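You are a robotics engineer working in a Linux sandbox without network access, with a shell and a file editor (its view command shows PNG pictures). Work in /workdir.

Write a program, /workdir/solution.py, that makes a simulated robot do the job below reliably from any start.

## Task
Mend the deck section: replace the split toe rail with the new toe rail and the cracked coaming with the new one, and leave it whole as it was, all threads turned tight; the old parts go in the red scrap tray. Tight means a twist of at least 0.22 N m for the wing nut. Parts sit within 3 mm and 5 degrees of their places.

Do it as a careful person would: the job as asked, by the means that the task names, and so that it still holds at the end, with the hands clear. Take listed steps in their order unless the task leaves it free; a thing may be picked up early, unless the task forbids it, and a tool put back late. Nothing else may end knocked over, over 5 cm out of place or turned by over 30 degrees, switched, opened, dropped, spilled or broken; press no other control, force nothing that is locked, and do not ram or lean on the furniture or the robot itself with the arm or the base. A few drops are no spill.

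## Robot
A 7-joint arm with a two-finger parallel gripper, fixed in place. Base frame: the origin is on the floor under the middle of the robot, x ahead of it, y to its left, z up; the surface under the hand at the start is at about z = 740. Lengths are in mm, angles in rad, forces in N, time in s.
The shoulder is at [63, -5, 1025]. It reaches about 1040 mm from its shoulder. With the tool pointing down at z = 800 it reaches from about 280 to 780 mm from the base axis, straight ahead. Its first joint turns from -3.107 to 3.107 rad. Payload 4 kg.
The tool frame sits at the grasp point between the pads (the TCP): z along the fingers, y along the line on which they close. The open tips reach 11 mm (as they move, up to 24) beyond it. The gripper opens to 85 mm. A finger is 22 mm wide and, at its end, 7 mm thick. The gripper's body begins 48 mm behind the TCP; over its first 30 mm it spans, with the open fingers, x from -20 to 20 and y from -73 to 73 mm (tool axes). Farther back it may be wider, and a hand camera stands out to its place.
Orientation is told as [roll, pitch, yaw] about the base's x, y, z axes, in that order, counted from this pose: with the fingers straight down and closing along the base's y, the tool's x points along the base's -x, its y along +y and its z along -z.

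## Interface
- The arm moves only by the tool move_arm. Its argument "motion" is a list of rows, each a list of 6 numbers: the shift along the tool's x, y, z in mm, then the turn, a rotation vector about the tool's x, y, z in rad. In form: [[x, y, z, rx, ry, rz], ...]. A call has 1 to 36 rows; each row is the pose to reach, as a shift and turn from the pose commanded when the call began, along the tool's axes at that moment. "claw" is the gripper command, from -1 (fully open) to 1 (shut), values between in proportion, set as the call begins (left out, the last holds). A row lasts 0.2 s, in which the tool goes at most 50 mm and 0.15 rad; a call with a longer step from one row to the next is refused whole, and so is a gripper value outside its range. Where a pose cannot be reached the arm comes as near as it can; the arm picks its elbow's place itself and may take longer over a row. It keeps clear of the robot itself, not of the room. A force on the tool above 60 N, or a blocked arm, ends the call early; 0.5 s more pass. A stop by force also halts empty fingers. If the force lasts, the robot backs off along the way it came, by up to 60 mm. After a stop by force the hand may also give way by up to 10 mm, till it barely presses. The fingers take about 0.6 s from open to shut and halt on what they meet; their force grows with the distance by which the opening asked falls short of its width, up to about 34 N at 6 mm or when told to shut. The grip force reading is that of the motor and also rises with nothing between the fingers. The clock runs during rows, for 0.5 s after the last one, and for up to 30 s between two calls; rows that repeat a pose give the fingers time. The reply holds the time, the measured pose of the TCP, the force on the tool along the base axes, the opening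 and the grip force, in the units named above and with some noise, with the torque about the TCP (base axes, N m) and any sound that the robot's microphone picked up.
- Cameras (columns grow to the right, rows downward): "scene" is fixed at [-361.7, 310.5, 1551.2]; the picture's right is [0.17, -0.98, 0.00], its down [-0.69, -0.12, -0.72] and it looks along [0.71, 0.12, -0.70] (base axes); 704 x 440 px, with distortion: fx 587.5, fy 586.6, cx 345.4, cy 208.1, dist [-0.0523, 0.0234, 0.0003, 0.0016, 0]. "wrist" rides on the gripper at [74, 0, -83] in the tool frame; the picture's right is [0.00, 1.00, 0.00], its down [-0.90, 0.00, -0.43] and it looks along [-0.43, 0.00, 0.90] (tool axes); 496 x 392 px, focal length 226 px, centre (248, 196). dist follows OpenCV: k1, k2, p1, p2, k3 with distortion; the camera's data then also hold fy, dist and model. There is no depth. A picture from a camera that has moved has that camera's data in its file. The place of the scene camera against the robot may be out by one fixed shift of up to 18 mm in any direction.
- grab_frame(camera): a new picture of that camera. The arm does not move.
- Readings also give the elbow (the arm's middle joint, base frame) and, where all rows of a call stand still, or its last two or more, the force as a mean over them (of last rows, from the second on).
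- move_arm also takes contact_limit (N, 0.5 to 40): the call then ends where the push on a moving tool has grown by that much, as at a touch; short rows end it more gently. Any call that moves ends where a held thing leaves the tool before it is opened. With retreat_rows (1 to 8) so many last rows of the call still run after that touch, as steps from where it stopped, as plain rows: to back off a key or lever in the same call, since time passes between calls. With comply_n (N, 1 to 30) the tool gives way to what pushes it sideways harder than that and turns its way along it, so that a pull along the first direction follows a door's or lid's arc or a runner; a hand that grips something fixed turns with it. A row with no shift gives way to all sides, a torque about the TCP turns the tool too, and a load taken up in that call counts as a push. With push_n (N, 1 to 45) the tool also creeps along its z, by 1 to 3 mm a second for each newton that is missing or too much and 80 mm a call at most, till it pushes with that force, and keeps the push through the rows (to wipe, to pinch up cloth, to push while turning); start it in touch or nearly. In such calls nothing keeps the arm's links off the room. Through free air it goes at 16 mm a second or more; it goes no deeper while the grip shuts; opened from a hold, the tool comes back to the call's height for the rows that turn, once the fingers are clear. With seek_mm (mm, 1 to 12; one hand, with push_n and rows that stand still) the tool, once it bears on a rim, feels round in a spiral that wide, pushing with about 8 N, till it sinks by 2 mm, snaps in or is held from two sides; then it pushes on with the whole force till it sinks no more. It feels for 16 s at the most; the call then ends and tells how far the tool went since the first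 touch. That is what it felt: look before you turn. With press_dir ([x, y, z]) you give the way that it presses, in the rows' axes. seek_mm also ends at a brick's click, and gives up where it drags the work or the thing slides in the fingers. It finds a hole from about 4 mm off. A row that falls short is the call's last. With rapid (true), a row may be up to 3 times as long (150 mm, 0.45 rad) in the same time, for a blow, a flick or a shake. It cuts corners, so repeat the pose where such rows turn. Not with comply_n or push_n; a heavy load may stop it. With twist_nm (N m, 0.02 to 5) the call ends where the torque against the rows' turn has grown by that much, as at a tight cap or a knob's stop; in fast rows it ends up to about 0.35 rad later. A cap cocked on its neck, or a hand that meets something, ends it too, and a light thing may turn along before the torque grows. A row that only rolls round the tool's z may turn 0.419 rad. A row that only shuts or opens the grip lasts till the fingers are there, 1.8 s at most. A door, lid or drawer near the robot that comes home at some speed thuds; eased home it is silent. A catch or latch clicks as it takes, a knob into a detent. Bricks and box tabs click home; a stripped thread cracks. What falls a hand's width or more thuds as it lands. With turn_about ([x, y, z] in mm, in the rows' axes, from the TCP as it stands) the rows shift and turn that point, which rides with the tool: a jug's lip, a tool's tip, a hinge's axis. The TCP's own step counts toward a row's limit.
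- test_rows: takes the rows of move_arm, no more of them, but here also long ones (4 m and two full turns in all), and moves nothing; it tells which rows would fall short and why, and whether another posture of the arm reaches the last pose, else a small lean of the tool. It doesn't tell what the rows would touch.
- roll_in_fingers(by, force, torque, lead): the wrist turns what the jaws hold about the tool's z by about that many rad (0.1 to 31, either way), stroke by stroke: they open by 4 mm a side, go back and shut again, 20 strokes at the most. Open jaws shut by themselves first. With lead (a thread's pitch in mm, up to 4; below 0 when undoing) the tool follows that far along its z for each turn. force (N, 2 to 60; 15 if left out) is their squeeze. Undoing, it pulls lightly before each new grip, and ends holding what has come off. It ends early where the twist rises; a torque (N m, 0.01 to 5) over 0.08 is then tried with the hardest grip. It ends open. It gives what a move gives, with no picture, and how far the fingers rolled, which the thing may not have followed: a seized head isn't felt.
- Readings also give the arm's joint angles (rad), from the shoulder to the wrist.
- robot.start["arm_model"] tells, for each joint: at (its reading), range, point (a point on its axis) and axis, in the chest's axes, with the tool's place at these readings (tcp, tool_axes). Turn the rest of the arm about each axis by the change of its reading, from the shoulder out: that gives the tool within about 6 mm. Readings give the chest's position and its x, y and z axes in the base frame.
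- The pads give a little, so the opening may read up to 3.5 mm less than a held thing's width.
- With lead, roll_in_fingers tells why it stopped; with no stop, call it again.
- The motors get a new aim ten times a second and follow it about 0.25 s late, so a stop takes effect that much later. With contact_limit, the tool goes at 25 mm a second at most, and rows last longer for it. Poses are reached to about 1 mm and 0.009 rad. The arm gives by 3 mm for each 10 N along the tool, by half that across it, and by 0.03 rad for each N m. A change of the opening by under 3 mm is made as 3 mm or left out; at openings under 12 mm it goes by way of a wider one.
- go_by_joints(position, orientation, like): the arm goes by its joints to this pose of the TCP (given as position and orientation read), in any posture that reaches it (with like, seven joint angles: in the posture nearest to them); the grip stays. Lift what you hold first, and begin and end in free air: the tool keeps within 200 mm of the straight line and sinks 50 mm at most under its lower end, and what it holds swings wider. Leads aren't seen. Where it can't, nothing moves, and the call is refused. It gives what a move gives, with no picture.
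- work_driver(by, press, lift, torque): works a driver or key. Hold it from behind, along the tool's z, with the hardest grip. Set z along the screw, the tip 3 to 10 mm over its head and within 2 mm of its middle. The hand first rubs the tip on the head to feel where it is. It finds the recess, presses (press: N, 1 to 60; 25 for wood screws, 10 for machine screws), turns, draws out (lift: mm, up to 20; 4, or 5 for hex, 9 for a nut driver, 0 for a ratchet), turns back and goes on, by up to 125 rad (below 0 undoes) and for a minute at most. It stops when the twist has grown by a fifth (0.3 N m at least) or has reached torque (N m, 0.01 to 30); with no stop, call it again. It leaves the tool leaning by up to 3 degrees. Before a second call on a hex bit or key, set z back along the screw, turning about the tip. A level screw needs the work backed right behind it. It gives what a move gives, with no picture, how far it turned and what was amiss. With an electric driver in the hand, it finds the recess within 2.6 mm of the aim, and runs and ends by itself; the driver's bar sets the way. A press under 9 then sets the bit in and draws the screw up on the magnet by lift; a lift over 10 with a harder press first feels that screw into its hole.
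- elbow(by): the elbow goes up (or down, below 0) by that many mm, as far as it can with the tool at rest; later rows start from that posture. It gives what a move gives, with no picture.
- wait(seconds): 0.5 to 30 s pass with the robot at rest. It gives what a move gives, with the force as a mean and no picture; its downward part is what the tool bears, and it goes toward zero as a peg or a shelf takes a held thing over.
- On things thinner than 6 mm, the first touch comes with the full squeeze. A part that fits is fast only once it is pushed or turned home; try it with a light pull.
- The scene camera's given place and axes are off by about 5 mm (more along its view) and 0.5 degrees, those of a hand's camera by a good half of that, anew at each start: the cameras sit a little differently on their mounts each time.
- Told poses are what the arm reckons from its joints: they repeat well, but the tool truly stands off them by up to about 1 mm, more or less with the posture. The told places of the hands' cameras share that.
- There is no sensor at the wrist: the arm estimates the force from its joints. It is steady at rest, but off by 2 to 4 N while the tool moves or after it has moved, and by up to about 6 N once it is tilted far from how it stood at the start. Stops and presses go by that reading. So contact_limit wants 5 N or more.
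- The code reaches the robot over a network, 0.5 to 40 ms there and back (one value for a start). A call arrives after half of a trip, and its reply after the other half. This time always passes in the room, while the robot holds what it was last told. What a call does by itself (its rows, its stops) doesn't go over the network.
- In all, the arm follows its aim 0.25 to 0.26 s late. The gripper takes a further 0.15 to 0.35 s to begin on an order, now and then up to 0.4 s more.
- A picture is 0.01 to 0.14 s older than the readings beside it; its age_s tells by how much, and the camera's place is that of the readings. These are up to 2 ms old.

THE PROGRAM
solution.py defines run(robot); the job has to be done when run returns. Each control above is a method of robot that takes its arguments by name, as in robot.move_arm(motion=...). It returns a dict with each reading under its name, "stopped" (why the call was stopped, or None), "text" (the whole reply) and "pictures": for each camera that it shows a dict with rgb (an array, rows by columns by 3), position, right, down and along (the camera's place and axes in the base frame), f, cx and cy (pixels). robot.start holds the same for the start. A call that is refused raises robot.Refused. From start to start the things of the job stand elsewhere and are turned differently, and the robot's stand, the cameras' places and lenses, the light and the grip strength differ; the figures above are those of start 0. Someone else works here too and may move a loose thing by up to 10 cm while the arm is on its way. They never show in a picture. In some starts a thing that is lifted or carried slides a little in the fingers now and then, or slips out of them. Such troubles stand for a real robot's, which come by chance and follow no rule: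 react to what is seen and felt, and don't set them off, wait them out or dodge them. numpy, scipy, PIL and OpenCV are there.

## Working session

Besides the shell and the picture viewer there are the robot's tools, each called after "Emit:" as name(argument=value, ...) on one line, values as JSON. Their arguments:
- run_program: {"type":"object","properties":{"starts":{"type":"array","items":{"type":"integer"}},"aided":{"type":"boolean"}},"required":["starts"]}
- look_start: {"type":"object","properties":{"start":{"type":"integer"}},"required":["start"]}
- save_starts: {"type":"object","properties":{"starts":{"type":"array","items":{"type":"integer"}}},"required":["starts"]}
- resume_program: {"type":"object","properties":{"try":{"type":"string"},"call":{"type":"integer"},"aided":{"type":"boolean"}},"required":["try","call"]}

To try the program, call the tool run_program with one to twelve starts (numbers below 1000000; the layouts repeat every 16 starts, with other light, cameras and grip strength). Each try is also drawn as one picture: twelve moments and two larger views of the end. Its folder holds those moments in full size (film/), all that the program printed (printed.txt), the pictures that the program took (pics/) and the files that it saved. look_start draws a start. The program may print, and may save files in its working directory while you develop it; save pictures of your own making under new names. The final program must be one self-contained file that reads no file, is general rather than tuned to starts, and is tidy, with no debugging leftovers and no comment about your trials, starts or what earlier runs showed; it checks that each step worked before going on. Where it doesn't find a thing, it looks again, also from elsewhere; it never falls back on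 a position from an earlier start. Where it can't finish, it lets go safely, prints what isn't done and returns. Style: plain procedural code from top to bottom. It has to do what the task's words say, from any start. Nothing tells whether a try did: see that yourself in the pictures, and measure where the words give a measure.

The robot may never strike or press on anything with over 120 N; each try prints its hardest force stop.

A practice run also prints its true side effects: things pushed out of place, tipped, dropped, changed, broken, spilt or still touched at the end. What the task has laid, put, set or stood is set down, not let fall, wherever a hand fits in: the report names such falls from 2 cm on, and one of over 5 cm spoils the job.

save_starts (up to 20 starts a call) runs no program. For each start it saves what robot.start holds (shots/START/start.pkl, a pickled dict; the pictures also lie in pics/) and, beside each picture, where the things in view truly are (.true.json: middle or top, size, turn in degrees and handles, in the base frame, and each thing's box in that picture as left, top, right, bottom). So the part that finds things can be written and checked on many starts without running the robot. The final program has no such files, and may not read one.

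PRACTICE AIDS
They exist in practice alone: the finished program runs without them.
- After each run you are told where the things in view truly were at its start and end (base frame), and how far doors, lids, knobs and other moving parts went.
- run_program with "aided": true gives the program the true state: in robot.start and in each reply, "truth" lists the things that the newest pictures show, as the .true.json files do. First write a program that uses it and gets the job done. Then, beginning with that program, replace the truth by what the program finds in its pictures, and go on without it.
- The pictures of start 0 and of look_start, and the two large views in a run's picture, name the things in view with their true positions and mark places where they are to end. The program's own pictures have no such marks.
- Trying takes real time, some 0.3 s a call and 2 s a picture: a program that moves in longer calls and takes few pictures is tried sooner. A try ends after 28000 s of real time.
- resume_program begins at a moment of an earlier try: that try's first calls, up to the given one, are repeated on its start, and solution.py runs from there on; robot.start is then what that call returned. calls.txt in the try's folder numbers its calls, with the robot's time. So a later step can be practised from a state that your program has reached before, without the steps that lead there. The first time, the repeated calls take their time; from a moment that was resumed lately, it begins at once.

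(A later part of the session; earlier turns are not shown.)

```bash
cd /workdir && sed -n 480,1010p solution.py
```

```text
    cells = MAP_CELL * lattice(*[np.arange(-reach, reach + 1)] * 2).reshape(2 * reach + 1, -1, 2)
    yaws, scores = np.arange(0, PI, PI / 72), []
    for yaw in yaws:
        beyond = (np.abs(cells @ turned(yaw)[:2, :2]) - [length / 2, width / 2]).max(-1)
        inner, ring = np.clip(0.5 - beyond / MAP_CELL, 0, 1), (beyond > 2) & (beyond < 16)
        scores.append(cv2.filter2D(layer, -1, inner / inner.sum() - 0.6 * ring / ring.sum(),
                                   borderType=cv2.BORDER_CONSTANT))
    best, which, points, places = np.max(scores, 0), np.argmax(scores, 0), map_points(height), []
    best *= S['table']
    while len(places) < count and best.max() > 0.2:
        cell = np.unravel_index(best.argmax(), MAP_SHAPE)
        places.append(frame(points[cell], turned(yaws[which[cell]])))
        best[np.linalg.norm(points - points[cell], axis=-1) < 90] = 0
    return places


def rectangle(length, width, height, gap):
    """Points round a level rectangle, each with the way that its edge runs."""
    xs, ys = spaced(4 - length / 2, length / 2 - 4, gap), spaced(4 - width / 2, width / 2 - 4, gap / 2)
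    return np.vstack([lattice(xs, [-width / 2, width / 2], [height], [1], [0], [0]),
                      lattice([-length / 2, length / 2], ys, [height], [0], [1], [0])])


def outline(name):
    """Points on the edges of a thing, in its own frame, each with the way that its edge runs."""
    length, width, height = SHAPES[name]
    if name == DECK:
        return np.vstack([rectangle(length, width, height / 2, 12), rectangle(341, 60, height / 2, 12)])
    if name == TRAY:
        rim = rectangle(length - 4, width - 4, height / 2 - 1, 12)
        return rim[(np.abs(rim[:, :2]) < [length / 2 - 16, width / 2 - 16]).any(1)]
    round_hole = np.arange(0, 2 * PI, PI / 8)
    cos, sin, flat = np.cos(round_hole), np.sin(round_hole), 0 * round_hole
    edges = [rectangle(length, width, z, 10) for z in (-height / 2, height / 2)]
    edges += [np.c_[x + HOLE_RADIUS * cos, HOLE_RADIUS * sin, flat + z, -sin, cos, flat]
              for x in (-HOLE_AT, HOLE_AT) for z in (-height / 2, height / 2)]
    edges.append(lattice([-length / 2, length / 2], [-width / 2, width / 2],
                         spaced(4 - height / 2, height / 2 - 4, 8), [0], [0], [1]))
    return np.vstack(edges)[:, [0, 2, 1, 3, 5, 4]] if on_side(name) else np.vstack(edges)


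def edges_near(view, points, ways, reach):
    """The sharpest edge across each of these edge points: its pixel, its normal and its sharpness."""
    pixels = project(view, points)
    along = project(view, points + ways) - pixels
    along /= np.linalg.norm(along, axis=1, keepdims=True) + 1e-9
    across = along[:, ::-1] * [1, -1]
    steps = np.arange(-reach - 1, reach + 1.1, 0.5)
    lines = pixels[:, None] + steps[:, None] * across[:, None]
    profile = sum(sample(view['image'], lines + side * along[:, None]) for side in (-1, 0, 1)) / 3
    slope = np.linalg.norm(profile[:, 2:] - profile[:, :-2], axis=-1)
    before, middle, after = slope[:, :-2], slope[:, 1:-1], slope[:, 2:]
    peaks = middle * ((middle >= before) & (middle > after))
    pick = (np.minimum(peaks, 1.5) + 0.1 * peaks) * np.exp(-(steps[2:-2] / reach) ** 2)
    at = np.arange(len(points)), pick.argmax(1)
    bend = np.minimum(before[at] - 2 * middle[at] + after[at], -1e-6)
    offset = steps[2:-2][at[1]] + 0.5 * np.clip((before[at] - after[at]) / (2 * bend), -0.5, 0.5)
    return pixels + offset[:, None] * across, across, peaks[at]


def fit(views, names, spread, mount_spread=np.zeros(6), reaches=(10, 6, 3, 2)):
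    """Moves the things as one until their edges lie on those in the views.

    The spreads tell how far the first thing and the camera's mount may be off along their own axes.
    Returns the share of the edge points in sight that have an edge on them: of those on lengthwise
    edges or of the others, whichever is less; a kind that hardly shows counts as doubtful.
    """
    origin, mount = PLACES[names[0]], S['mount']
    within = {name: np.linalg.inv(origin) @ PLACES[name] for name in names}
    points = np.vstack([moved(within[name], outline(name)[:, :3]) for name in names])
    ways = np.vstack([outline(name)[:, 3:] @ within[name][:3, :3].T for name in names])
    scale, state = np.r_[spread, mount_spread], np.zeros(12)

    def misses(guess):
        where, change = nudged(origin, (guess * scale)[:6]), (guess * scale)[6:]
        return np.concatenate([((project(view, moved(where, own), mount + change) - pixels) * across).sum(1)
                               for view, own, pixels, across in found])

    for reach in reaches:
        where, found, shown, sharp = PLACES[names[0]], [], [], []
        for view in views:
            visible = in_sight(view, moved(where, points))
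            if visible.any():
                pixels, across, sharpness = edges_near(view, moved(where, points[visible]),
                                                       ways[visible] @ where[:3, :3].T, reach)
                clear = sharpness > 0.3
                found.append((view, points[visible][clear], pixels[clear], across[clear]))
                shown += list(np.abs(ways[visible, 0]) > 0.99)
                sharp += list(clear)
        if sum(sharp) < 20:
            return 0.0
        for _ in range(5):
            miss = misses(state)
            slopes = np.stack([(misses(state + 1e-3 * unit) - miss) / 1e-3 if size else 0 * miss
                               for unit, size in zip(np.eye(12), scale)], 1)
            weighted = slopes.T / (1 + (3 * miss / reach) ** 2)
            state -= np.linalg.solve(weighted @ slopes + np.eye(12), weighted @ miss + state)
        S['mount'] = mount + (state * scale)[6:]
        PLACES.update({name: nudged(origin, (state * scale)[:6]) @ within[name] for name in names})
    lengthwise, hit = np.array(shown), np.array(sharp)
    distance = np.linalg.norm(views[0]['camera'][:3, 3] - origin[:3, 3])
    hit[hit.copy()] = np.abs(misses(state)) < max(1.4, 1.4 * views[0]['f'] / distance)
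    return min(hit[group].mean() if group.sum() >= 6 else 0.6 for group in (lengthwise, ~lengthwise))


def has_colour(view, name):
    """Whether what shows of the thing's place has the thing's colour; shade dulls much of a filled tray."""
    points, eye = moved(PLACES[name], skin(name) * [0.97, 0.6, 1]), camera_of(view)[:3, 3]
    points = points[in_sight(view, points) & (entry(eye, points - eye) < entry(eye, points - eye, 0, [name]))]
    least = 0.12 if name == TRAY else 0.4
    return len(points) > 10 and sample(likeness(view, name), project(view, points)).mean() > least


def silhouettes(view, names, margin):
    """The pixels on which these things lie, each grown by the margin."""
    cover = np.zeros(view['open'].shape, np.uint8)
    for name in set(names) & set(PLACES):
        for middle, size in boxes_of(name):
            corners = moved(PLACES[name], middle + lattice(*[(-h, h) for h in np.array(size) / 2 + margin]))
            if (moved(np.linalg.inv(camera_of(view)), corners)[:, 2] > 10).all():
                cv2.fillConvexPoly(cover, cv2.convexHull(np.rint(project(view, corners)).astype(np.int32)), 1)
    return cover > 0


def box_edges(middle, size):
    """The twelve edges of a box, as pairs of points."""
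    corners = middle + lattice(*[(-h, h) for h in np.array(size) / 2])
    return corners[np.array([(i, i + bit) for bit in (4, 2, 1) for i in range(8) if not i & bit])]


def at_height(view, pixels, height):
    """The points at this height that lie on these pixels."""
    camera, local = camera_of(view), (pixels - view['centre']) / view['f']
    ways = np.concatenate([local, np.ones_like(local[..., :1])], -1) @ camera[:3, :3].T
    return camera[:3, 3] + ways * ((height - camera[2, 3]) / np.minimum(ways[..., 2], -0.1))[..., None]


def covered(view, edges, lines, slack):
    """For each of these edges in space and each line in the view, how much of the line lies on the edge."""
    first, last = np.moveaxis(project(view, edges).astype(np.float32), -2, 0)
    length = np.linalg.norm(last - first, axis=-1, keepdims=True) + 1e-6
    along = (last - first) / length
    on, off = ([way @ ends.T - (way * first).sum(-1, keepdims=True) for ends in (lines[:, 0], lines[:, 1])]
               for way in (along, along[..., ::-1] * np.float32([1, -1])))
    return (np.abs(on[1].clip(0, length) - on[0].clip(0, length))
            * np.maximum(0, 1 - (off[0] ** 2 + off[1] ** 2) / (2 * slack ** 2)))


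def strange_lines(view, name, near):
    """The longest straight lines near this point that border on the thing's colour and edge no known thing."""
    found = [cv2.createLineSegmentDetector().detect(np.uint8(15 * view['image'][..., i]))[0] for i in (0, 2)]
    lines = np.float32([line for part in found if part is not None for line in part]).reshape(-1, 2, 2)
    run = lines[:, 1] - lines[:, 0]
    length = np.linalg.norm(run, axis=1)
    points = lines[:, :1] + np.linspace(0.1, 0.9, 7)[:, None] * run[:, None]
    aside = 3 * (run[:, ::-1] * [1, -1] / length[:, None])[:, None]
    colour = np.maximum(*[sample(likeness(view, name), points + side * aside).mean(1) for side in (-1, 1)])
    known = np.vstack([moved(PLACES[other], box_edges(*box))
                       for other in set(PLACES) - {name} for box in boxes_of(other)])
    middles = at_height(view, points[:, 3], TABLE + 30)
    length *= ((colour > 0.5) & in_picture(view, points).all(1) & (on_map(S['clutter'], middles) < TABLE + 50)
               & (np.linalg.norm((middles - near)[:, :2], axis=1) < 330)
               & (covered(view, known, lines, 3).max(0) < 0.5 * length))
    return lines[[index for index in np.argsort(-length)[:30] if length[index] > 16]]


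def guesses_along(view, lines, name, chance, count=12000):
    """Random middles and attitudes for the bar, each with an upper edge on one of these lines."""
    weights = ((lines[:, 1] - lines[:, 0]).astype(float) ** 2).sum(1)
    leaning = chance.random(count) < 0.5
    slope = (leaning * chance.normal(0, 20, count))[:, None] * [-1, 1]
    ends = at_height(view, chance.choice(lines, count, p=weights / weights.sum()),
                     TABLE + chance.triangular(5, 10, 190, (count, 1)) + slope)
    run = ends[:, 1] - ends[:, 0]
    span = np.linalg.norm(run, axis=1)
    roll = chance.integers(2, size=count) * PI / 2 + leaning * chance.normal(0, 0.25, count)
    turns = Rotation.from_euler('xyz', np.c_[roll, -np.arcsin(run[:, 2] / span), heading(run.T)])
    half, rising = np.array(SHAPES[name]) / 2, turns.as_matrix()[:, 2, 1:]
    level = np.abs(rising) < np.abs(rising).max(1, keepdims=True)
    sides = np.where(level, chance.choice([-1, 1], (count, 1)), np.sign(rising))
    within = np.c_[chance.uniform(-1, 1, count) * np.maximum(half[0] - span / 2, 0), sides * half[1:]]
    return ends.mean(1) - turns.apply(within), turns


def tumbled_places(views, name, near, count=6):
    """Frames in any attitude in which the bar's edges lie on the most lines that nothing else accounts for."""
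    seen = [(view, lines) for view in views for lines in [strange_lines(view, name, near)] if len(lines)]
    chance, edges, places = np.random.default_rng(0), box_edges(0, SHAPES[name]), []
    if not seen:
        return places

    def score(middles, turns, slack):
        points = middles[:, None, None] + np.einsum('nij,ekj->neki', turns.as_matrix(), edges)
        return (sum(np.sqrt(covered(view, points, lines, slack).max(1).sum(1)) for view, lines in seen)
                * (points[..., 2].min((1, 2)) > TABLE - 8) * on_map(S['table'], middles))

    middles, turns = zip(*[guesses_along(view, lines, name, chance) for view, lines in seen])
    middles, turns = np.vstack(middles), Rotation.concatenate(turns)
    scores = score(middles, turns, 5)
    while len(places) < count and scores.max() > 0:
        middle, turn = middles[scores.argmax()], turns[int(scores.argmax())]
        scores[(np.abs(turn.inv().apply(middles - middle)) < [60, 12, 12]).all(1)] = 0
        for size in 0.8 ** np.arange(10):
            guesses = np.r_[np.zeros((1, 6)), size * chance.normal(0, [12, 3, 3, 0.2, 0.03, 0.03], (100, 6))]
            shifted, tipped = middle + turn.apply(guesses[:, :3]), turn * Rotation.from_rotvec(guesses[:, 3:])
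            best = int(score(shifted, tipped, 1.5 + 3 * size).argmax())
            middle, turn = shifted[best], tipped[best]
        places.append(frame(middle, turn.as_matrix()))
    return places


def fit_tumbled(views, name, near):
    """Puts the bar, standing, on its side or leaning, where it best fits the views; tells how well that is."""
    fits = [(0, 0, on_side(name), PLACES[name])]
    for place, quarter, level in itertools.product(tumbled_places(views, name, near), (0, 1), (True, False)):
        quarters = round(np.arctan2(place[2, 1], place[2, 2]) / (PI / 2))
        lay(name, (quarters + quarter) % 2)
        PLACES[name] = nudged(place, [0, 0, 0, -quarters * PI / 2, 0, 0])
        if level:
            height = ground(place[None, :3, 3], 0, [name], False)[0] + SIZES[name][2] / 2
            PLACES[name] = frame(np.r_[place[:2, 3], height], turned(heading(place[:, 0])))
        quality = fit(views, [name], [10, 4, 0, 0, 0, 0.03] if level else [10, 4, 4, 0.1, 0.03, 0.03],
                      reaches=(8, 5, 3, 2)) * any(has_colour(view, name) for view in views)
        fits.append((quality + 0.1 * level, len(fits), on_side(name), PLACES[name]))
    quality, _, sideways, PLACES[name] = max(fits)
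    lay(name, sideways)
    return quality


def brassiness(view):
    """For each pixel, from 0 to 1, how far it stands out from its surroundings toward brass and not toward red."""
    coded = np.clip(128 + 80 * view['tint'], 0, 255).astype(np.uint8)
    around = (np.dstack([cv2.medianBlur(coded[..., i].copy(), 51) for i in (0, 1)]) - 128.0) / 80
    cap = silhouettes(view, [CAP], 1) & (likeness(view, CAP) > 0.5)
    if cap.any():
        around[cv2.dilate(np.uint8(cap), np.ones((3, 3))) > 0] = np.median(view['tint'][cap], axis=0)
    toward = BRASS - around
    share = ((view['tint'] - around) * toward).sum(-1) / np.maximum((toward ** 2).sum(-1), 0.15)
    return np.clip((share - 0.08) / 0.5, 0, 1) * np.clip(view['tint'] @ [-4.5, -10], 0, 1)


def fit_for_brass(view, nut):
    """The pixels where brass would be this nut: not those of the other nuts or of wood of that colour."""
    wood = silhouettes(view, [NEW_RAIL, NEW_COAMING], 3) & ~silhouettes(view, [TRACK, CAP], -2)
    return view['open'] & ~wood & ~silhouettes(view, set(NUTS) - {nut}, 2)


def brass_spots(views, nut):
    """Upright frames for the nut at the specks of brass on the table or the deck, the clearest first."""
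    specks = []
    for view in views:
        brass = brassiness(view) * fit_for_brass(view, nut)
        speck = cv2.GaussianBlur(brass, (0, 0), 4) - cv2.GaussianBlur(brass, (0, 0), 16)
        rows, columns = np.nonzero((speck == cv2.dilate(speck, np.ones((25, 25)))) & (speck > 0.15))
        eye = camera_of(view)[:3, 3]
        ways = at_height(view, np.c_[columns, rows], TABLE + 7) - eye
        far = np.minimum(1, entry(eye, ways, 4, [nut]))
        specks += zip(-speck[rows, columns], map(tuple, eye + far[:, None] * ways))
    spots = []
    for _, spot in sorted(specks):
        spot = np.array(spot)
        if (on_map(S['table'], spot) and on_map(S['clutter'], spot) <= TABLE
                and all(np.linalg.norm(spot[:2] - other[:2, 3]) > 25 for other in spots)):
            spots.append(nut_rests(nut, spot)[0][0])
    return spots


def nut_rests(nut, place):
    """The ways in which the nut can rest at this place: on a stud, or on its foot, its wings or its side."""
    yaws = np.arange(0, PI, PI / 8)
    for other in NUTS:
        if np.linalg.norm(seat(other)[:2, 3] - place[:2]) < 9:
            return [[frame(seat(other)[:3, 3] + THREAD * UP, turned(yaw)) for yaw in yaws]]
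    floor = np.r_[place[:2], ground(place[None], 0, [nut], False)[0]]
    return [[frame(floor + height * UP, turned(yaw) @ spin([roll, 0, 0])) for yaw in yaws]
            for roll, height in ((0, 10.5), (PI, 10.5), (LYING, 7), (-LYING, 7))]


def nut_pieces():
    """The boss, the wings and the mouth of the hole as convex bodies, in the nut's own frame."""
    angles = np.arange(0, 2 * PI, PI / 8)
    rings = [np.c_[radius * np.cos(angles), radius * np.sin(angles), z + 0 * angles]
             for radius, z in ((8.3, -10.5), (7, 1.5), (4.5, 1.5))]
    profile = [(7, -9.5), (14, -6.5), (20.5, 2.5), (20.5, 7.5), (18, 10.5), (14, 9.5), (7, -0.5)]
    wing = np.array([(x, y, z) for x, z in profile for y in (-1.8, 1.8)])
    return [np.vstack(rings[:2]), wing, wing * [-1, 1, 1], rings[2]]


def climb(score, start, spread, rounds=12, tries=30):
    """The frame near this one with the best score, found by ever narrower random guesses."""
    def tried(change):
        return frame(start[:3, 3] + change[:3], spin(change[3:]) @ start[:3, :3])

    chance, mean, spread = np.random.default_rng(0), np.zeros(6), np.array(spread, float)
    for _ in range(rounds):
        guesses = mean + spread * chance.standard_normal((tries, 6))
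        best = guesses[np.argsort([-score(tried(guess)) for guess in guesses])[:tries // 5]]
        mean, spread = best.mean(0), 0.4 * spread + 0.6 * best.std(0)
    return tried(mean)


def fit_nut(view, nut):
    """Moves the nut until its shape covers the brass in the view; returns how well they overlap."""
    pieces, place = nut_pieces(), PLACES[nut][:3, 3]
    middle, zoom = project(view, place), 2 * np.linalg.norm(camera_of(view)[:3, 3] - place) / view['f']
    window = middle + (lattice(np.arange(160), np.arange(160))[:, ::-1].reshape(160, 160, 2) - 80) / zoom
    brass, telling = sample(brassiness(view), window), sample(fit_for_brass(view, nut), window)

    def shape_at(where):
        shape = np.zeros((160, 160), np.uint8)
        for piece, mark in zip(pieces, (1, 1, 1, 2)):
            corners = 80 + zoom * (project(view, moved(where, piece)) - middle)
            cv2.fillConvexPoly(shape, cv2.convexHull(np.rint(8 * corners).astype(np.int32)), mark, shift=3)
        return shape

    def gain(where):
        inside = shape_at(where) == 1
        return ((brass[inside] - 0.45) * telling[inside]).sum()

    def overlap(where):
        shape = shape_at(where)
        near = cv2.dilate(np.uint8(shape > 0), np.ones((21, 21))) * (shape == 0)
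        return ((brass * telling)[shape == 1].sum()
                / ((0.25 + 0.75 * telling)[shape == 1].sum() + (brass * telling * near).sum() + 1))

    def alike(where):
        return np.abs(where[2, :3] - PLACES[nut][2, :3]).max() < 0.05

    starts = [max(rests, key=gain) for rests in nut_rests(nut, place)]
    starts += [frame(start[:3, 3], PLACES[nut][:3, :3]) for start in starts if alike(start)]
    best = max((climb(gain, start, [4, 4, 0, 0, 0, 0.25]) for start in starts),
               key=lambda where: overlap(where) + 0.04 * alike(where))
    if overlap(best) < 0.62:
        leaning = climb(gain, best, [3, 3, 0, 0.4, 0.4, 0.3], 20, 50)
        best = leaning if overlap(leaning) > overlap(best) + 0.1 else best
    PLACES[nut] = facing(best, PLACES[nut])
    return overlap(best)


def map_table(views):
    """Maps the bare table, and how high unknown things on it may reach, by where its blue shows."""
    outline_table(views)
    blues = [tableness(view) for view in views]
    bare = seen_from_above(views, [blue > 0.5 for blue in blues], TABLE, 0) > 0.05
    strange = seen_from_above(views, [view['open'] & ~silhouettes(view, PLACES, 6) for view in views], TABLE, 0) > 0.05
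    points = map_points(TABLE)
    behind = moved(np.linalg.inv(PLACES[DECK]), points)[..., 1] > -SIZES[DECK][1] / 2
    solid = cv2.morphologyEx(np.uint8(strange & ~bare & behind), cv2.MORPH_OPEN, np.ones((4, 4))) > 0
    heights = np.full(MAP_SHAPE, TABLE, np.float32)
    for height in np.arange(TABLE + 20, TABLE + 300, 20):
        heights[solid] = height
        for view, blue in zip(views, blues):
            solid[solid] = sample(blue * view['open'], project(view, map_points(height)[solid])) < 0.5
    bare |= ground(points, 16, clutter=False) > TABLE
    S['clutter'] = np.where(bare | behind | (S['table'] > 0), cv2.dilate(heights, np.ones((5, 5))), TABLE - 150)
    S['table edge'] = MAP_CELL * cv2.distanceTransform(np.uint8(bare | behind), cv2.DIST_L2, 5)
    S['bare'] = MAP_CELL * cv2.distanceTransform(np.uint8(bare), cv2.DIST_L2, 5)


# ---------------------------------------------------------------- getting about

def pivoted(angle):
    """The held thing's frame in the tool's frame, had it tipped this far between the pads."""
    pads = frame([0, 0, 10])
    return pads @ frame(np.zeros(3), spin([0, angle, 0])) @ np.linalg.inv(pads) @ np.linalg.inv(S['grasp'])


def riding_points():
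    """The hand and what it holds, with room for that to tip, as points in the tool frame."""
    points = [hand_points(S['width'])]
    if S['held']:
        points += [moved(pivoted(angle), skin(S['held'], 16)) for angle in (-S['sway'], S['sway'])]
    return np.vstack(points)


def cleared(poses, margin):
    """The poses, raised over what lies under them and drawn into the arm's reach."""
    poses, points = np.array(poses), riding_points()
    for _ in range(3):
        poses[:, 2] += np.maximum(0, margin - headroom(poses, points, margin, [S['held']]))
        if all(overreach(pose) <= 0 and not cramped(pose) for pose in poses):
            break
        poses = np.array([drawn_in(pose) for pose in poses])
    return poses


def route_to(goal, margin):
    """Poses that lead to this one through free air, over whatever is in the way and no higher than that needs."""
    start, best = S['aim'], None
    stride = 1 if S['held'] else 2
    inward = np.r_[SHOULDER[:2] - (start + goal)[:2] / 2, 0, 0, 0, 0]
    for pull, share in itertools.product((0, 90), (0.5, 0, 1)):
        via = (start + goal) / 2 + pull * inward / np.linalg.norm(inward)
        via[5] = start[5] + share * (goal[5] - start[5])
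        poses = cleared([start] + path(via, goal, step=23, swing=0.14 / stride), margin)
        heights = np.minimum(np.maximum.accumulate(poses[:, 2]), np.maximum.accumulate(poses[::-1, 2])[::-1])
        poses[:, 2] = maximum_filter1d(heights, 2 * stride + 1)
        cost = len(poses) + heights.max() / 8
        if best is None or cost < best[0]:
            best = cost, [drawn_in(pose) for pose in [*poses[:-1:stride], poses[-1]]]
        if heights.max() < max(start[2], goal[2], TABLE + 200) + 30:
            break
    return best[1]


def by_joints(pose):
    """Goes to the pose by the joints, into the arm's plain posture with the elbow up; tells whether it could."""
    try:
        reply = S['robot'].go_by_joints(position=list(pose[:3]), orientation=[*pose[3:5], wrap(pose[5])],
                                        like=[heading(wrist_of(pose)), 0.2, 0, 1.3, 0, *wrist_joints(pose)])
    except S['robot'].Refused:
        return False
    S['aim'] = pose
    take_readings(reply)
    return True


def free_arm():
    """Takes the arm up and out of a posture in which its own body is in its way; tells whether it could."""
    outward = turned(heading(S['aim'][:3] - SHOULDER))
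    return any(by_joints(drawn_in(S['aim'] + np.r_[outward @ shift, 0, 0, 0]))
               for shift in ((30, 0, 120), (80, 0, 180), (60, -80, 180), (60, 80, 180)))


def travel(goal, margin=12.0):
    """Goes to the pose through free air, changing the arm's posture where that is needed."""
    if abs(S['joints'][2]) > 0.6:
        take_readings(S['robot'].elbow(by=300))
    for _ in range(2):
        if go(*route_to(goal, margin), goal, step=30 if S['held'] else 48):
            S['aim'] = S['aim'] + 0.3 * (S['now'] - S['aim'])
            return
        stopped = S['stopped']
        if stopped != 'out of reach' or not free_arm():
            break
    raise Trouble('the arm was stopped on its way: ' + stopped)


def look_from(pose):
    travel(cleared([pose], 25)[0], 20)
    return snap()


def high_pose(azimuth, lean):
    return hand(SHOULDER + [470 * np.cos(azimuth), 470 * np.sin(azimuth), 95], azimuth - PI, lean)


def pose_over(place, yaw, distance, lean=0.4):
    """A pose from which the camera sees the place at this distance, a little over the picture's middle."""
    axes = axes_of([0, 0, 0, 0, lean, yaw])
    return pose_of(place - axes @ (CAMERA_IN_TOOL + distance * np.array([-0.3, 0, 0.954])), axes)


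def straighten_arm():
    """Brings the arm to its plain posture, elbow up and the last joint in the middle of its range."""
    azimuths = (np.clip(heading(S['now'][:3] - SHOULDER), -0.1, 1.3), 0.9, 0.5, 0.1)
    if not any(by_joints(high_pose(azimuth, 0.3)) for azimuth in azimuths):
        go(high_pose(0.6, 0.3))


# ---------------------------------------------------------------- finding things

LEVEL = np.array([15, 15, 0, 0, 0, 0.1])
DECK_PARTS = [OLD_RAIL, TRACK, OLD_COAMING, CAP]


def lying_places(views, name):
    """Where the thing may lie, by its colour."""
    if name in NUTS:
        return brass_spots(views, name)
    height = SIZES[name][2]
    return [place @ frame(-height / 2 * UP)
            for place in likely_places(views, name, TABLE + height, SIZES[name][1])]


def match(view, name):
    """Fits the thing to the view, and tells from 0 to 1 how well it fits; on a stud little else looks like a nut."""
    if name in NUTS:
        return fit_nut(view, name) + 0.12 * on_stud(name)
    rise = np.abs(PLACES[name][2, :3]).clip(0, 1)
    return fit([view], [name], np.r_[15 * np.sqrt(1 - rise ** 2), 0.1 * rise]) * has_colour(view, name)


def recognise(view, name):
    """How well the view shows the thing near its last known place, which is then put right; else 0."""
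    last = PLACES[name]
    quality = match(view, name)
    if quality > 0.54:
        rested = S['rested'].get(name)
        if name in NUTS and rested is not None and np.linalg.norm(rested[:3, 3] - PLACES[name][:3, 3]) < 2.5:
            PLACES[name][:3, 3] = rested[:3, 3]
        return quality
    for place in lying_places([view], name)[:4]:
        if np.linalg.norm(place[:2, 3] - last[:2, 3]) < (40 if name in NUTS else 150):
            PLACES[name] = facing(place, last)
            quality = match(view, name)
            if quality > (0.54 if name in NUTS else 0.65):
                return quality
    PLACES[name] = last
    return 0


def look_at(name, afresh=False):
    """Takes a picture from where the most of the thing's place shows; afresh, from another side than now."""
    where, options = PLACES[name], []
    distance = 170 if name in NUTS else 340 if name == TRAY else 290 + SIZES[name][2] / 2
    points = moved(where, skin(name, 14) * [1.1, 1.5, 1.02])
    view = dict(S['view'], open=past_fingers(S['view']['open'].shape, S['width']))
    for turn, lean in itertools.product(np.arange(4) * PI / 2, (0.4, 0.15, 0.7)):
        pose = cleared([pose_over(where[:3, 3], heading(where[:, 0]) + turn, distance, lean)], 25)[0]
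        view['camera'] = tool_frame(pose) @ S['eye']
        far = np.linalg.norm(view['camera'][:3, 3] - where[:3, 3]) / distance
        swing = abs(pose[5] - S['aim'][5])
        cost = (far + abs(lean - 0.4) + 0.08 * swing + 0.06 * abs(wrist_twist(pose)) + 9 * (afresh and swing < 0.8)
                - 4 * in_sight(view, points, [name]).mean() + 9 * (abs(wrist_twist(pose)) > 2.5))
        options.append((cost, len(options), pose))
    return look_from(min(options)[2])


def views_of(place, distance, sides):
    place = np.r_[place[:2], TABLE + 30]
    return [look_from(pose_over(place, heading(place - SHOULDER) - PI + yaw, distance, lean)) for yaw, lean in sides]


def found_tumbled(name):
    """Looks from all sides at the place of a bar that has fallen, and tells whether it lies round there."""
    set_opening(FULL_OPENING)
    views, last = [], PLACES[name]
    for yaws in ((-2.3, -0.8, 0.8, 2.3), (1.55, 0, -1.55)):
        near = PLACES[name][:3, 3]
        views += views_of(near, 350, [(yaw, -0.15) for yaw in yaws])
```

```bash
cd /workdir && sed -n 1010,1480p solution.py
```

```text
        views += views_of(near, 350, [(yaw, -0.15) for yaw in yaws])
        quality = fit_tumbled(views, name, near)
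        PLACES[name] = facing(PLACES[name], last)
        if quality > 0.88:
            break
    S['match'] = min(quality, 1)
    return quality > 0.65


def found_at(name, place):
    """Looks closely at this place, from two sides if in doubt, and tells whether the thing is there."""
    PLACES[name] = place
    if name in BARS and name in S['fallen']:
        return found_tumbled(name)
    S['match'] = recognise(look_at(name), name)
    if S['match'] < 0.62:
        S['match'] = recognise(look_at(name, afresh=True), name) or S['match']
    return S['match'] > 0.56


def search(name, views, last, tried):
    """Goes through the places where these views may show the thing, until it is found."""
    PLACES.pop(name, None)
    places = lying_places(views, name)
    if name in NUTS:
        order = [rank + np.linalg.norm(place[:2, 3] - last[:2, 3]) / 40 for rank, place in enumerate(places)]
        places = [places[index] for index in np.argsort(order)]
    for place in [place for place in places if all(np.abs(place - other).max() > 12 for other in tried)][:5]:
        tried.append(place)
        if found_at(name, place if last is None else facing(place, last)):
            return True
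    PLACES.pop(name, None)
    return False


def sweeps():
    """Gives ever more views of the table from high up."""
    views = []
    for lean, azimuths in ((0.3, (1.4, 0.65, -0.1)), (0.65, (-0.7, 0.1, 0.9, 1.7)), (0.1, (1.9, 1.0, 0.3, -0.6))):
        views = views + [look_from(high_pose(azimuth, lean)) for azimuth in azimuths]
        outline_table(views)
        yield views


def search_views(last):
    """Gives views round the last known place, then of the whole table, then close ones all round the deck."""
    if last is not None:
        yield views_of(last[:3, 3], 320, ((-PI / 2, 0.2), (0, 0.7), (PI / 2, 0.2)))
    yield from sweeps()
    for place in moved(PLACES[DECK], lattice([0, -260, 260], [0, 170, -130], [0])):
        yield views_of(place, 260, ((-0.8, 0.25), (0.8, 0.25)))


def locate(name):
    """Finds the thing anew, where it was last known or elsewhere."""
    if S['in view'] == name:
        return
    last, tried = PLACES.get(name), []
    guesses = [] if last is None else [last]
    if name in S['fallen']:
        rested = S['rested'].pop(name, last)
        if name in NUTS:
            guesses = [facing(guess, last) for guess in (seat(name) @ frame(THREAD * UP), rested)
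                       if guess is not last and np.linalg.norm(guess[:2, 3] - last[:2, 3]) < 25]
    if not (any(found_at(name, guess) for guess in guesses)
            or any(search(name, views, last, tried) for views in search_views(last))):
        PLACES.update({} if last is None else {name: last})
        S['fallen'].add(name)
        raise Trouble('the %s was not found' % name)
    S['fallen'].discard(name)
    S['in view'] = name


def set_deck(where):
    PLACES[DECK] = where
    PLACES.update({name: seat(name) for name in DECK_PARTS + NUTS})


def find_deck(views):
    """Finds the deck by its yellow cap, and from close views of it also how the camera truly sits."""
    for place in likely_places(views, CAP, TABLE + 138, SIZES[CAP][1]):
        fits = []
        for flip in (0, PI):
            set_deck(nudged(place, [0, 0, -SIZES[CAP][2] / 2, 0, 0, flip]) @ frame(-np.array(SEATS[CAP])))
            fits.append((fit(views, [DECK] + DECK_PARTS, LEVEL, reaches=(8, 6, 4, 3)), flip, PLACES[DECK]))
        set_deck(max(fits)[2])
        close = [look_from(pose_at(PLACES[DECK] @ tool_frame(np.array(pose))))
                 for pose in ([60, -57, 180, 0, 0, PI], [0, 0, 240, 0, 0, -PI / 2],
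                              [0, -57, 220, 0, 0.35, -PI / 2], [-60, -57, 180, 0, 0, 0])]
        for depth in (0, -8, 8):
            S['mount'] = np.r_[0, 0, depth, 0, 0, 0.0]
            set_deck(max(fits)[2])
            if fit(close, [DECK] + DECK_PARTS, LEVEL, np.r_[3, 3, 7, [0.006] * 3], (10, 8, 6, 4, 3, 2, 2)) > 0.7:
                set_deck(PLACES[DECK])
                return close
    S['mount'] = np.zeros(6)
    PLACES.clear()
    return []


def survey():
    """Finds the deck, the tray and the new parts, and maps the rest of the table."""
    straighten_arm()
    for views in sweeps():
        for name in (TRAY, NEW_RAIL, NEW_COAMING):
            for place in lying_places(views, name)[:1]:
                PLACES[name] = place
        close = find_deck(views)
        if close:
            break
    else:
        raise Trouble('the deck was not found')
    map_table(views + close)
    for name in (TRAY, NEW_RAIL, NEW_COAMING):
        locate(name)
        close.append(S['view'])
    map_table(views + close)


# ---------------------------------------------------------------- picking up and setting down

NUT_GRIP = 16.0
SWAY = 0.14
PROBES = [(0, 0), (1, 0), (-1, 0), (0, 1), (0, -1), (1, 1), (-1, -1), (1, -1), (-1, 1),
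          (2, 0), (-2, 0), (3, 0), (-3, 0)]


def grasps(name, shifts=(0, 10, 20, 35, 50, -10, -20, -35, -50)):
    """The ways to grip an upright thing from above: a cost, the tool's frame in the thing's, the width."""
    _, width, height = SIZES[name]
    if name in NUTS:
        return [(20 * abs(skew), tool_frame(np.array([0, 0, NUT_GRIP, 0, 0, side + skew])), width)
                for side in (0, PI) for skew in (0, -0.3, 0.3)]
    found, rises = [], (0, 13) if height > 80 else (0,)
    for rise, side, shift, lean in itertools.product(rises, (0, PI), shifts, (0, 0.15, 0.3, 0.45, 0.6)):
        lowest = 1.5 - height / 2 + tip_reach(width) * np.cos(lean) + 11 * np.sin(lean)
        grasp = tool_frame(np.array([-shift * np.cos(side), 0, max(height / 2 - 3, lowest) + rise, 0, lean, side]))
        hole = moved(np.linalg.inv(grasp), [-HOLE_AT * np.cos(side), 0, height / 2]) - CAMERA_IN_TOOL
        hidden = hole[0] > 0.19 * hole[2]
        found.append(((shift * height / 500) ** 2 + (shift / 30) ** 2 + 3 * hidden + rise
                      + (lean / (0.2 if height < 20 else 0.5)) ** 2, grasp, width))
    return found


def nut_underside(where):
    return moved(where, np.vstack(nut_pieces()))[:, 2].min()


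def pinch(nut, point, turn, width):
    """The tool's frame in the nut's, so turned, with the fingertips at this point and just over the ground."""
    axes = axes_of([0, 0, 0, *turn])
    floor = ground(PLACES[nut][None, :3, 3], 0, [nut], False)[0]
    tip = np.r_[point[:2], floor + 1 + 11 * abs(axes[2, 0]) + (width / 2 + 20) * abs(axes[2, 1])]
    return np.linalg.inv(PLACES[nut]) @ frame(tip - tip_reach(width) * axes[:, 2], axes)


def pinches(nut):
    """Grips that lift a nut however it lies; pads that shut along its wings have to cover their tips."""
    where, found = PLACES[nut], []
    for turn, lean, shift in itertools.product(np.arange(24) * PI / 12, (0, 0.15, 0.3, 0.45, 0.6, -0.15, -0.3),
                                               (0, -4, 4, -8, 8, 12)):
        yaw = heading(where[:, 0]) + turn
        grasp = pinch(nut, where[:3, 3] - turned(yaw)[:, 0] * shift, (0, lean, yaw), 17)
        tips = moved(np.linalg.inv(grasp), lattice([-20.5, 20.5], [0], [4]))
        if abs(np.sin(turn)) < 0.8 or (np.abs(tips[:, ::2]) < [12, tip_reach(41)]).all():
            found.append((abs(shift - 12 * lean) / 2 + 5 * abs(lean) + 3 * abs(np.sin(2 * turn)) + abs(np.sin(turn)),
                          grasp, min(41, 20 + 36 * abs(np.sin(turn)))))
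    return found


def lift_needed(name, where):
    """How far the thing has to rise from there to be clear of its neighbours."""
    points = moved(where, skin(name, 14))
    return max(20, (ground(points, 12, [name]) - points[:, 2]).max() + 14)


def hand_fits(pose, name, opening, width):
    """Whether the hand can reach the pose from above and open and shut there, and has not struck anything there."""
    points = np.vstack([hand_points(opening), hand_points(width)])
    return (in_reach(pose) and headroom([pose], points, 2.5, [name])[0] > 0.5
            and all(np.linalg.norm((pose - bad)[:2]) + 40 * abs(np.sin(pose[5] - bad[5])) > 8 for bad in S['struck']))


def plan_grasp(name, grips, targets):
    """The best of these grips that suits both where the thing is and one of the targets.

    Returns the tool's frame in the thing's, the width gripped, the opening to come with and the target.
    """
    options, lift = [], lift_needed(name, PLACES[name])
    drops = [lift_needed(name, target) for target in targets]
    for cost, grasp, width in grips:
        here = pose_at(PLACES[name] @ grasp)
        spares = list(itertools.takewhile(lambda spare: in_reach(raised(here, lift))
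                                          and hand_fits(here, name, width + 1.6 * spare - 5, width), (9, 16, 24)))
        for rank, target in enumerate(targets if spares else []):
            there = pose_at(target @ grasp)
            if in_reach(raised(there, drops[rank])):
                turn = abs(there[5] - here[5]) + 0.5 * (abs(wrist_twist(here)) + abs(wrist_twist(there)))
                options += [(cost + 0.5 * turn + 0.05 * rank + 40 / spare, len(options), spare,
                             (grasp, width, width + spare, target), there) for spare in spares]
    for *_, plan, there in sorted(options)[:2500]:
        if hand_fits(there, name, plan[2], plan[1]):
            return plan
    return None


def both_ways(targets):
    return [nudged(target, [0, 0, 0, 0, 0, flip]) for target in targets for flip in (0, PI)]


def lower(depth, limit, step=2.0):
    """Goes down until the hand feels a push; returns how far short of the depth it ended."""
    goal = raised(S['aim'], -depth)
    go(goal, step=step, contact_limit=limit)
    return S['now'][2] - goal[2]


def top_over(name, pose):
    """How far the hand has to be drawn back from this pose for its fingertips to pass over the thing."""
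    way = backed(pose, 1)[:3] - pose[:3]
    near = moved(PLACES[name], skin(name)) - pose[:3]
    near = near[np.linalg.norm(near[:, :2], axis=1) < 70]
    return (near @ way).max(initial=-20) + 26


def check_from_above(name):
    """Takes a last look at the thing from just over it, and follows a small shift."""
    planned, before = PLACES[name], S['match']
    quality = recognise(snap(), name)
    shift, turn = (PLACES[name] - planned)[:3, 3], wrap(heading(PLACES[name][:, 0]) - heading(planned[:, 0]))
    if quality < before - 0.12 and np.linalg.norm(shift) < 12 and (quality or name in S['doubted']):
        PLACES[name] = planned
    elif not quality or np.linalg.norm(shift) > 6 or abs(turn) > (0.4 if name in NUTS else 0.1):
        S['doubted'].add(name)
        raise Trouble('the %s is not where it seemed to be' % name)
    elif name in NUTS:
        PLACES[name] = frame(planned[:3, 3] + shift * [1, 1, 0], turned(turn) @ planned[:3, :3])
    S['doubted'].discard(name)


def straddling(name, pose):
    """Poses that get the jaws round a thing that all but fills them: one finger goes down first and shoves it on."""
    def ways(side):
        tip = frame([0, -side * FULL_OPENING / 2, tip_reach(FULL_OPENING)])
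        return [pose_at(nudged(tool_frame(pose) @ tip, [0, side * across, -high, -side * roll, 0, 0])
                        @ np.linalg.inv(tip))
                for across, high, roll in ((-6, 28, 0.2), (-6, 7, 0.2), (3, 7, 0.2), (8, 7, 0), (11, 0, 0))]

    return max(ways(1), ways(-1), key=lambda poses: headroom(poses, hand_points(FULL_OPENING), 4, [name]).min())


def grip(name, grasp, width, opening):
    """Comes down round the thing and shuts the fingers on it."""
    set_opening(opening)
    pose = pose_at(PLACES[name] @ grasp)
    clear = top_over(name, pose) + 14
    travel(backed(pose, clear), 8)
    if axes_of(pose)[2, 2] < -0.5:
        check_from_above(name)
    pose = pose_at(PLACES[name] @ grasp)
    go(backed(pose, clear - 6))
    if lies_flat(name):
        *way, pose = straddling(name, pose)
        go(*way[:1])
        come = send(path(*way, pose, step=3, swing=0.03), contact_limit=15)
        PLACES[name] = tool_frame(pose) @ np.linalg.inv(grasp)
    else:
        come = go(pose, step=5, contact_limit=12)
    if not come and np.linalg.norm((S['now'] - pose)[:3]) > 2.5:
        S['fallen'] |= {name} & set(BARS)
        S['struck'].append(pose)
        raise Trouble('the fingers struck something at the %s' % name)
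    set_opening(0)
    if not (6 < S['width'] < width + 4 if name in NUTS else abs(S['width'] - width + 0.5) < 2.5):
        S['fallen'] |= {name} & set(BARS)
        raise Trouble('the fingers did not close on the %s' % name)
    offset = np.linalg.inv(tool_frame(pose)) @ tool_frame(S['now'])
    S['rested'][name] = PLACES[name]
    S.update(held=name, opening=opening, grasp=grasp @ frame(offset[:3, 3] * [1, 0, 1]), sway=SWAY)


def pick_up(name, plan):
    """Grips and lifts the thing as planned, and returns the target of the plan."""
    grip(name, *plan[:3])
    go(raised(S['aim'], lift_needed(name, PLACES[name])), step=15)
    if name in BARS and not check_in_hand():
        raise Trouble('the %s tipped in the fingers' % name)
    return plan[3]


def check_in_hand():
    """Looks how the held bar sits between the fingers, where it may have slid; tells whether it hangs level."""
    name = S['held']
    view, before, fits = snap(), PLACES[name], []
    rises, leeway = ((0, -12), 5) if SIZES[name][2] > 20 else ((0,), 2)
    for angle, shift, rise in lattice((0, 0.15, -0.15, 0.35, -0.35, 0.6, -0.6, 0.9, -0.9), (0, -12, 12), rises):
        PLACES[name] = nudged(tool_frame(S['now']) @ pivoted(angle), [shift, 0, rise, 0, 0, 0])
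        quality = fit([view], [name], [6, 1, leeway, 0, 0.03, 0.01], reaches=(16, 10, 6, 3, 2))
        slide = np.linalg.inv(before) @ PLACES[name]
        tip = Rotation.from_matrix(slide[:3, :3]).as_rotvec()[1]
        fits.append((quality - 0.3 * (abs(tip) > 0.13), tip, slide[0, 3], slide[2, 3]))
        if fits[-1][0] > 0.7:
            break
    _, tip, slid, risen = max(fits + [(0.61, 0, 0, 0)])
    PLACES[name] = before
    if abs(tip) > 0.13:
        S['sway'] = abs(tip) + SWAY
        return False
    PLACES[name] = nudged(before, [slid, 0, risen * (risen < -6), 0, tip * (abs(tip) > 0.06), 0])
    S.update(grasp=np.linalg.inv(PLACES[name]) @ tool_frame(S['now']), sway=SWAY)
    return True


def carry_to(target):
    """Brings the held thing over the target, clear of all that stands there; tells whether it hangs level."""
    name = S['held']
    height = lift_needed(name, target)
    dip = SIZES[name][0] / 2 * np.sin(S['sway'] - SWAY / 2)
    travel(drawn_in(raised(pose_at(target @ S['grasp']), height + dip)))
    level = name in NUTS or check_in_hand()
    if level:
        go(raised(pose_at(target @ S['grasp']), height))
    return level


def let_go():
    """Opens the fingers and draws them clear of what they held."""
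    name, S['held'] = S['held'], None
    set_opening(S['opening'])
    go(backed(S['aim'], max(10, top_over(name, S['aim']) + 12)))


def loose_near(name):
    """The things on the table from which it is not far to this one."""
    points = {other: moved(PLACES[other], footprint(other, 20)) for other in PLACES if other != DECK}
    return [other for other in points if other != name and points[other][:, 2].min() < TABLE + 15
            and np.linalg.norm((points[other][:, None] - points[name])[..., :2], axis=-1).min() < 100]


def set_down(target, leeway=11):
    """Puts the held thing down at the target and lets go once it stands, which a bar may do so much too high."""
    name = S['held']
    carry_to(target)
    for _ in range(2):
        high = lower(S['now'][2] - pose_at(target @ S['grasp'])[2] + 8, 8, step=3) - 8
        if high < 5:
            break
    if high > (18 if name in NUTS else leeway):
        go(drawn_in(raised(S['aim'], 50)))
        for other in loose_near(name):
            locate(other)
        raise Trouble('something is in the way under the %s' % name)
    let_go()
    PLACES[name] = S['rested'][name] = target
    if high > 11 and name in BARS:
        S['fallen'].add(name)


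def roomy(name, spot):
    """Whether the thing, standing at this spot, is clear of all else and easy to grip."""
    plain = sorted(grasps(name, [0]), key=lambda option: option[0])[:6 if name in NUTS else 2]
    poses = [pose for pose in (pose_at(spot @ grasp) for _, grasp, _ in plain) if in_reach(raised(pose, 70))]
    width = SIZES[name][1]
    return (2 * len(poses) >= len(plain)
            and ground(moved(spot, skin(name, 20)), 18 if name in NUTS else 10, [name]).max() <= TABLE
            and all(hand_fits(pose, name, width + 28, width) for pose in poses))


def free_spots(name, near, count, kept=None, apart=1, turn=0.0):
    """Places on the bare table where the thing can wait, the nearest to this point first."""
    deck, margin = PLACES[DECK], 18 if name in NUTS else 10
    height = TABLE + SIZES[name][2] / 2 - deck[2, 3]
    places = moved(deck, lattice(np.arange(-500, 501, 10 * apart), np.arange(-200, 301, 6 * apart), [height]))
    axes = deck[:3, :3] @ turned(turn)
    feet = places[:, None] + footprint(name, 20) @ axes.T
    taken = np.uint8(ground(map_points(TABLE), margin - 4, [name]) > TABLE)
    free = (on_map(S['bare'], feet).min(1) > margin) & ~on_map(taken, feet).any(1)
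    if kept is not None:
        free &= (np.abs(moved(np.linalg.inv(kept), places))[:, :2] > [200, 60]).any(1)
    edge = on_map(S['table edge'], feet).min(1)
    cost = np.linalg.norm(places - near, axis=1) + 2 * np.maximum(0, (90 if name in NUTS else 45) - edge)
    for part in {NEW_RAIL, NEW_COAMING} - {name}:
        if PLACES[part][2, 3] < TABLE + SIZES[part][2]:
            cost += 200 * (np.abs(moved(np.linalg.inv(PLACES[part]), feet))[..., :2] < [180, 100]).all(-1).any(1)
    spots = (frame(places[index], axes) for index in sorted(np.flatnonzero(free), key=cost.__getitem__))
    return list(itertools.islice((spot for spot in spots if roomy(name, spot)), count))


def park(near, kept=None):
    """Sets what the hand holds down on a free spot of the table, or failing that where it came from."""
    name = S['held']
    options = [(abs(pose_at(spot @ S['grasp'])[5] - S['aim'][5]) + 0.1 * (rank // 2), rank, spot)
               for rank, spot in enumerate(both_ways(free_spots(name, near, 30, kept)))]
    for _, _, spot in sorted(options):
        pose = pose_at(spot @ S['grasp'])
        if in_reach(raised(pose, 50)) and hand_fits(pose, name, S['opening'], S['width']):
            return set_down(spot, 32)
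    if name not in S['rested']:
        raise Trouble('there is no free spot for the %s' % name)
    set_down(S['rested'][name], 32)


def handy(nut, target):
    """Whether a nut that is let go like this comes to lie where it is easy to take up again."""
    if -0.95 < target[2, 2] < 0.8:
        yaws = [heading(-target[:, 2])]
    else:
        yaws = heading(target[:, 0]) + np.array([0, PI]) + PI / 2 * (target[2, 2] < 0)
    return any(in_reach(raised(pose, 50)) and abs(wrist_twist(pose)) < 2
               and headroom([pose], hand_points(60), 10, [nut])[0] > 0
               for pose in (hand(np.r_[target[:2, 3], TABLE + 26], yaw) for yaw in yaws))


def slope_clutter(place):
    """Takes unknown things round this place to lean back from their foot, as a stand does; tells if that is new."""
    inside = MAP_CELL * cv2.distanceTransform(np.uint8(S['clutter'] > TABLE), cv2.DIST_L2, 5)
    slope = TABLE + np.maximum(1, 2.2 * (inside - 10))
    steep = (S['clutter'] > slope + 1) & (np.linalg.norm((map_points(TABLE) - place)[..., :2], axis=-1) < 200)
    S['clutter'][steep] = slope[steep]
    return steep.any()


def shift_nut(nut):
    """Moves a nut that has fallen awkwardly to the open table, and if it can, tips it toward its foot there."""
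    where = PLACES[nut]
    spots = free_spots(nut, where[:3, 3], 30, apart=4)

    def resting(axes):
        tilted = [frame(spot[:3, 3], turned(yaw) @ axes) for spot in spots for yaw in np.arange(12) * PI / 6]
        return [frame((TABLE + 1.5 - nut_underside(target)) * UP) @ target
                for target in tilted if handy(nut, target)]

    plan, roll = None, np.arctan2(where[2, 1], where[2, 2])
    if not upright(where) and abs(where[2, 0]) < 0.25:
        by_wing_tips = [(3 * lean, pinch(nut, moved(where, [0, 0, 7 - 18 * lean]),
                                         (0, -lean, heading(where[:, 0]) + turn), 41), 41)
                        for turn in (-PI / 2, PI / 2) for lean in (0, 0.15, 0.3)]
        rolls = [np.copysign(0.55, roll)] if abs(roll) < 2.6 else [2.4, -2.4]
        plan = plan_grasp(nut, by_wing_tips, [target for end in rolls for target in resting(spin([end, 0, 0]))])
    plan = plan or plan_grasp(nut, pinches(nut), resting(where[:3, :3])[:40])
    if plan is None:
        if not slope_clutter(where[:3, 3]):
            rake(nut)
        return
    target = pick_up(nut, plan)
    carry_to(target)
    go(pose_at(target @ S['grasp']), step=3, contact_limit=8)
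    let_go()
    del S['rested'][nut]


def tipping_spots(name):
    """Frames in which a bar that lies on its side is tipped so far that it settles on its foot when let go."""
    _, width, height = SIZES[name]
    spots = both_ways([spot for turn in np.arange(6) * PI / 6
                       for spot in free_spots(name, PLACES[name][:3, 3], 10, apart=5, turn=turn)])
    roll = np.arctan2(width, height) + 0.2
    rise = (width * np.sin(roll) + height * np.cos(roll) - height) / 2 + 5
    return [nudged(spot, [0, 0, rise, side * roll, 0, 0]) for spot in spots for side in (-1, 1)]


def edge_out(where):
    """The frame that a bar lying flat like this has as a standing one, with its top turned to the table's edge."""
    return nudged(where, [0, 0, 0, np.copysign(PI / 2, where[:, 1] @ PLACES[DECK][:, 1]), 0, 0])


def arm_gets_to(pose):
    """Asks the arm whether it can come down to this rolled pose without meeting its own body."""
    over = raised(pose, 200)
    poses = [(S['aim'] + over * [1, 1, 1, 0, 1, 1]) / 2, over * [1, 1, 1, 0, 1, 1], over, pose]
    return 'fall short' not in S['robot'].test_rows(motion=rows_for(poses))['text']
```

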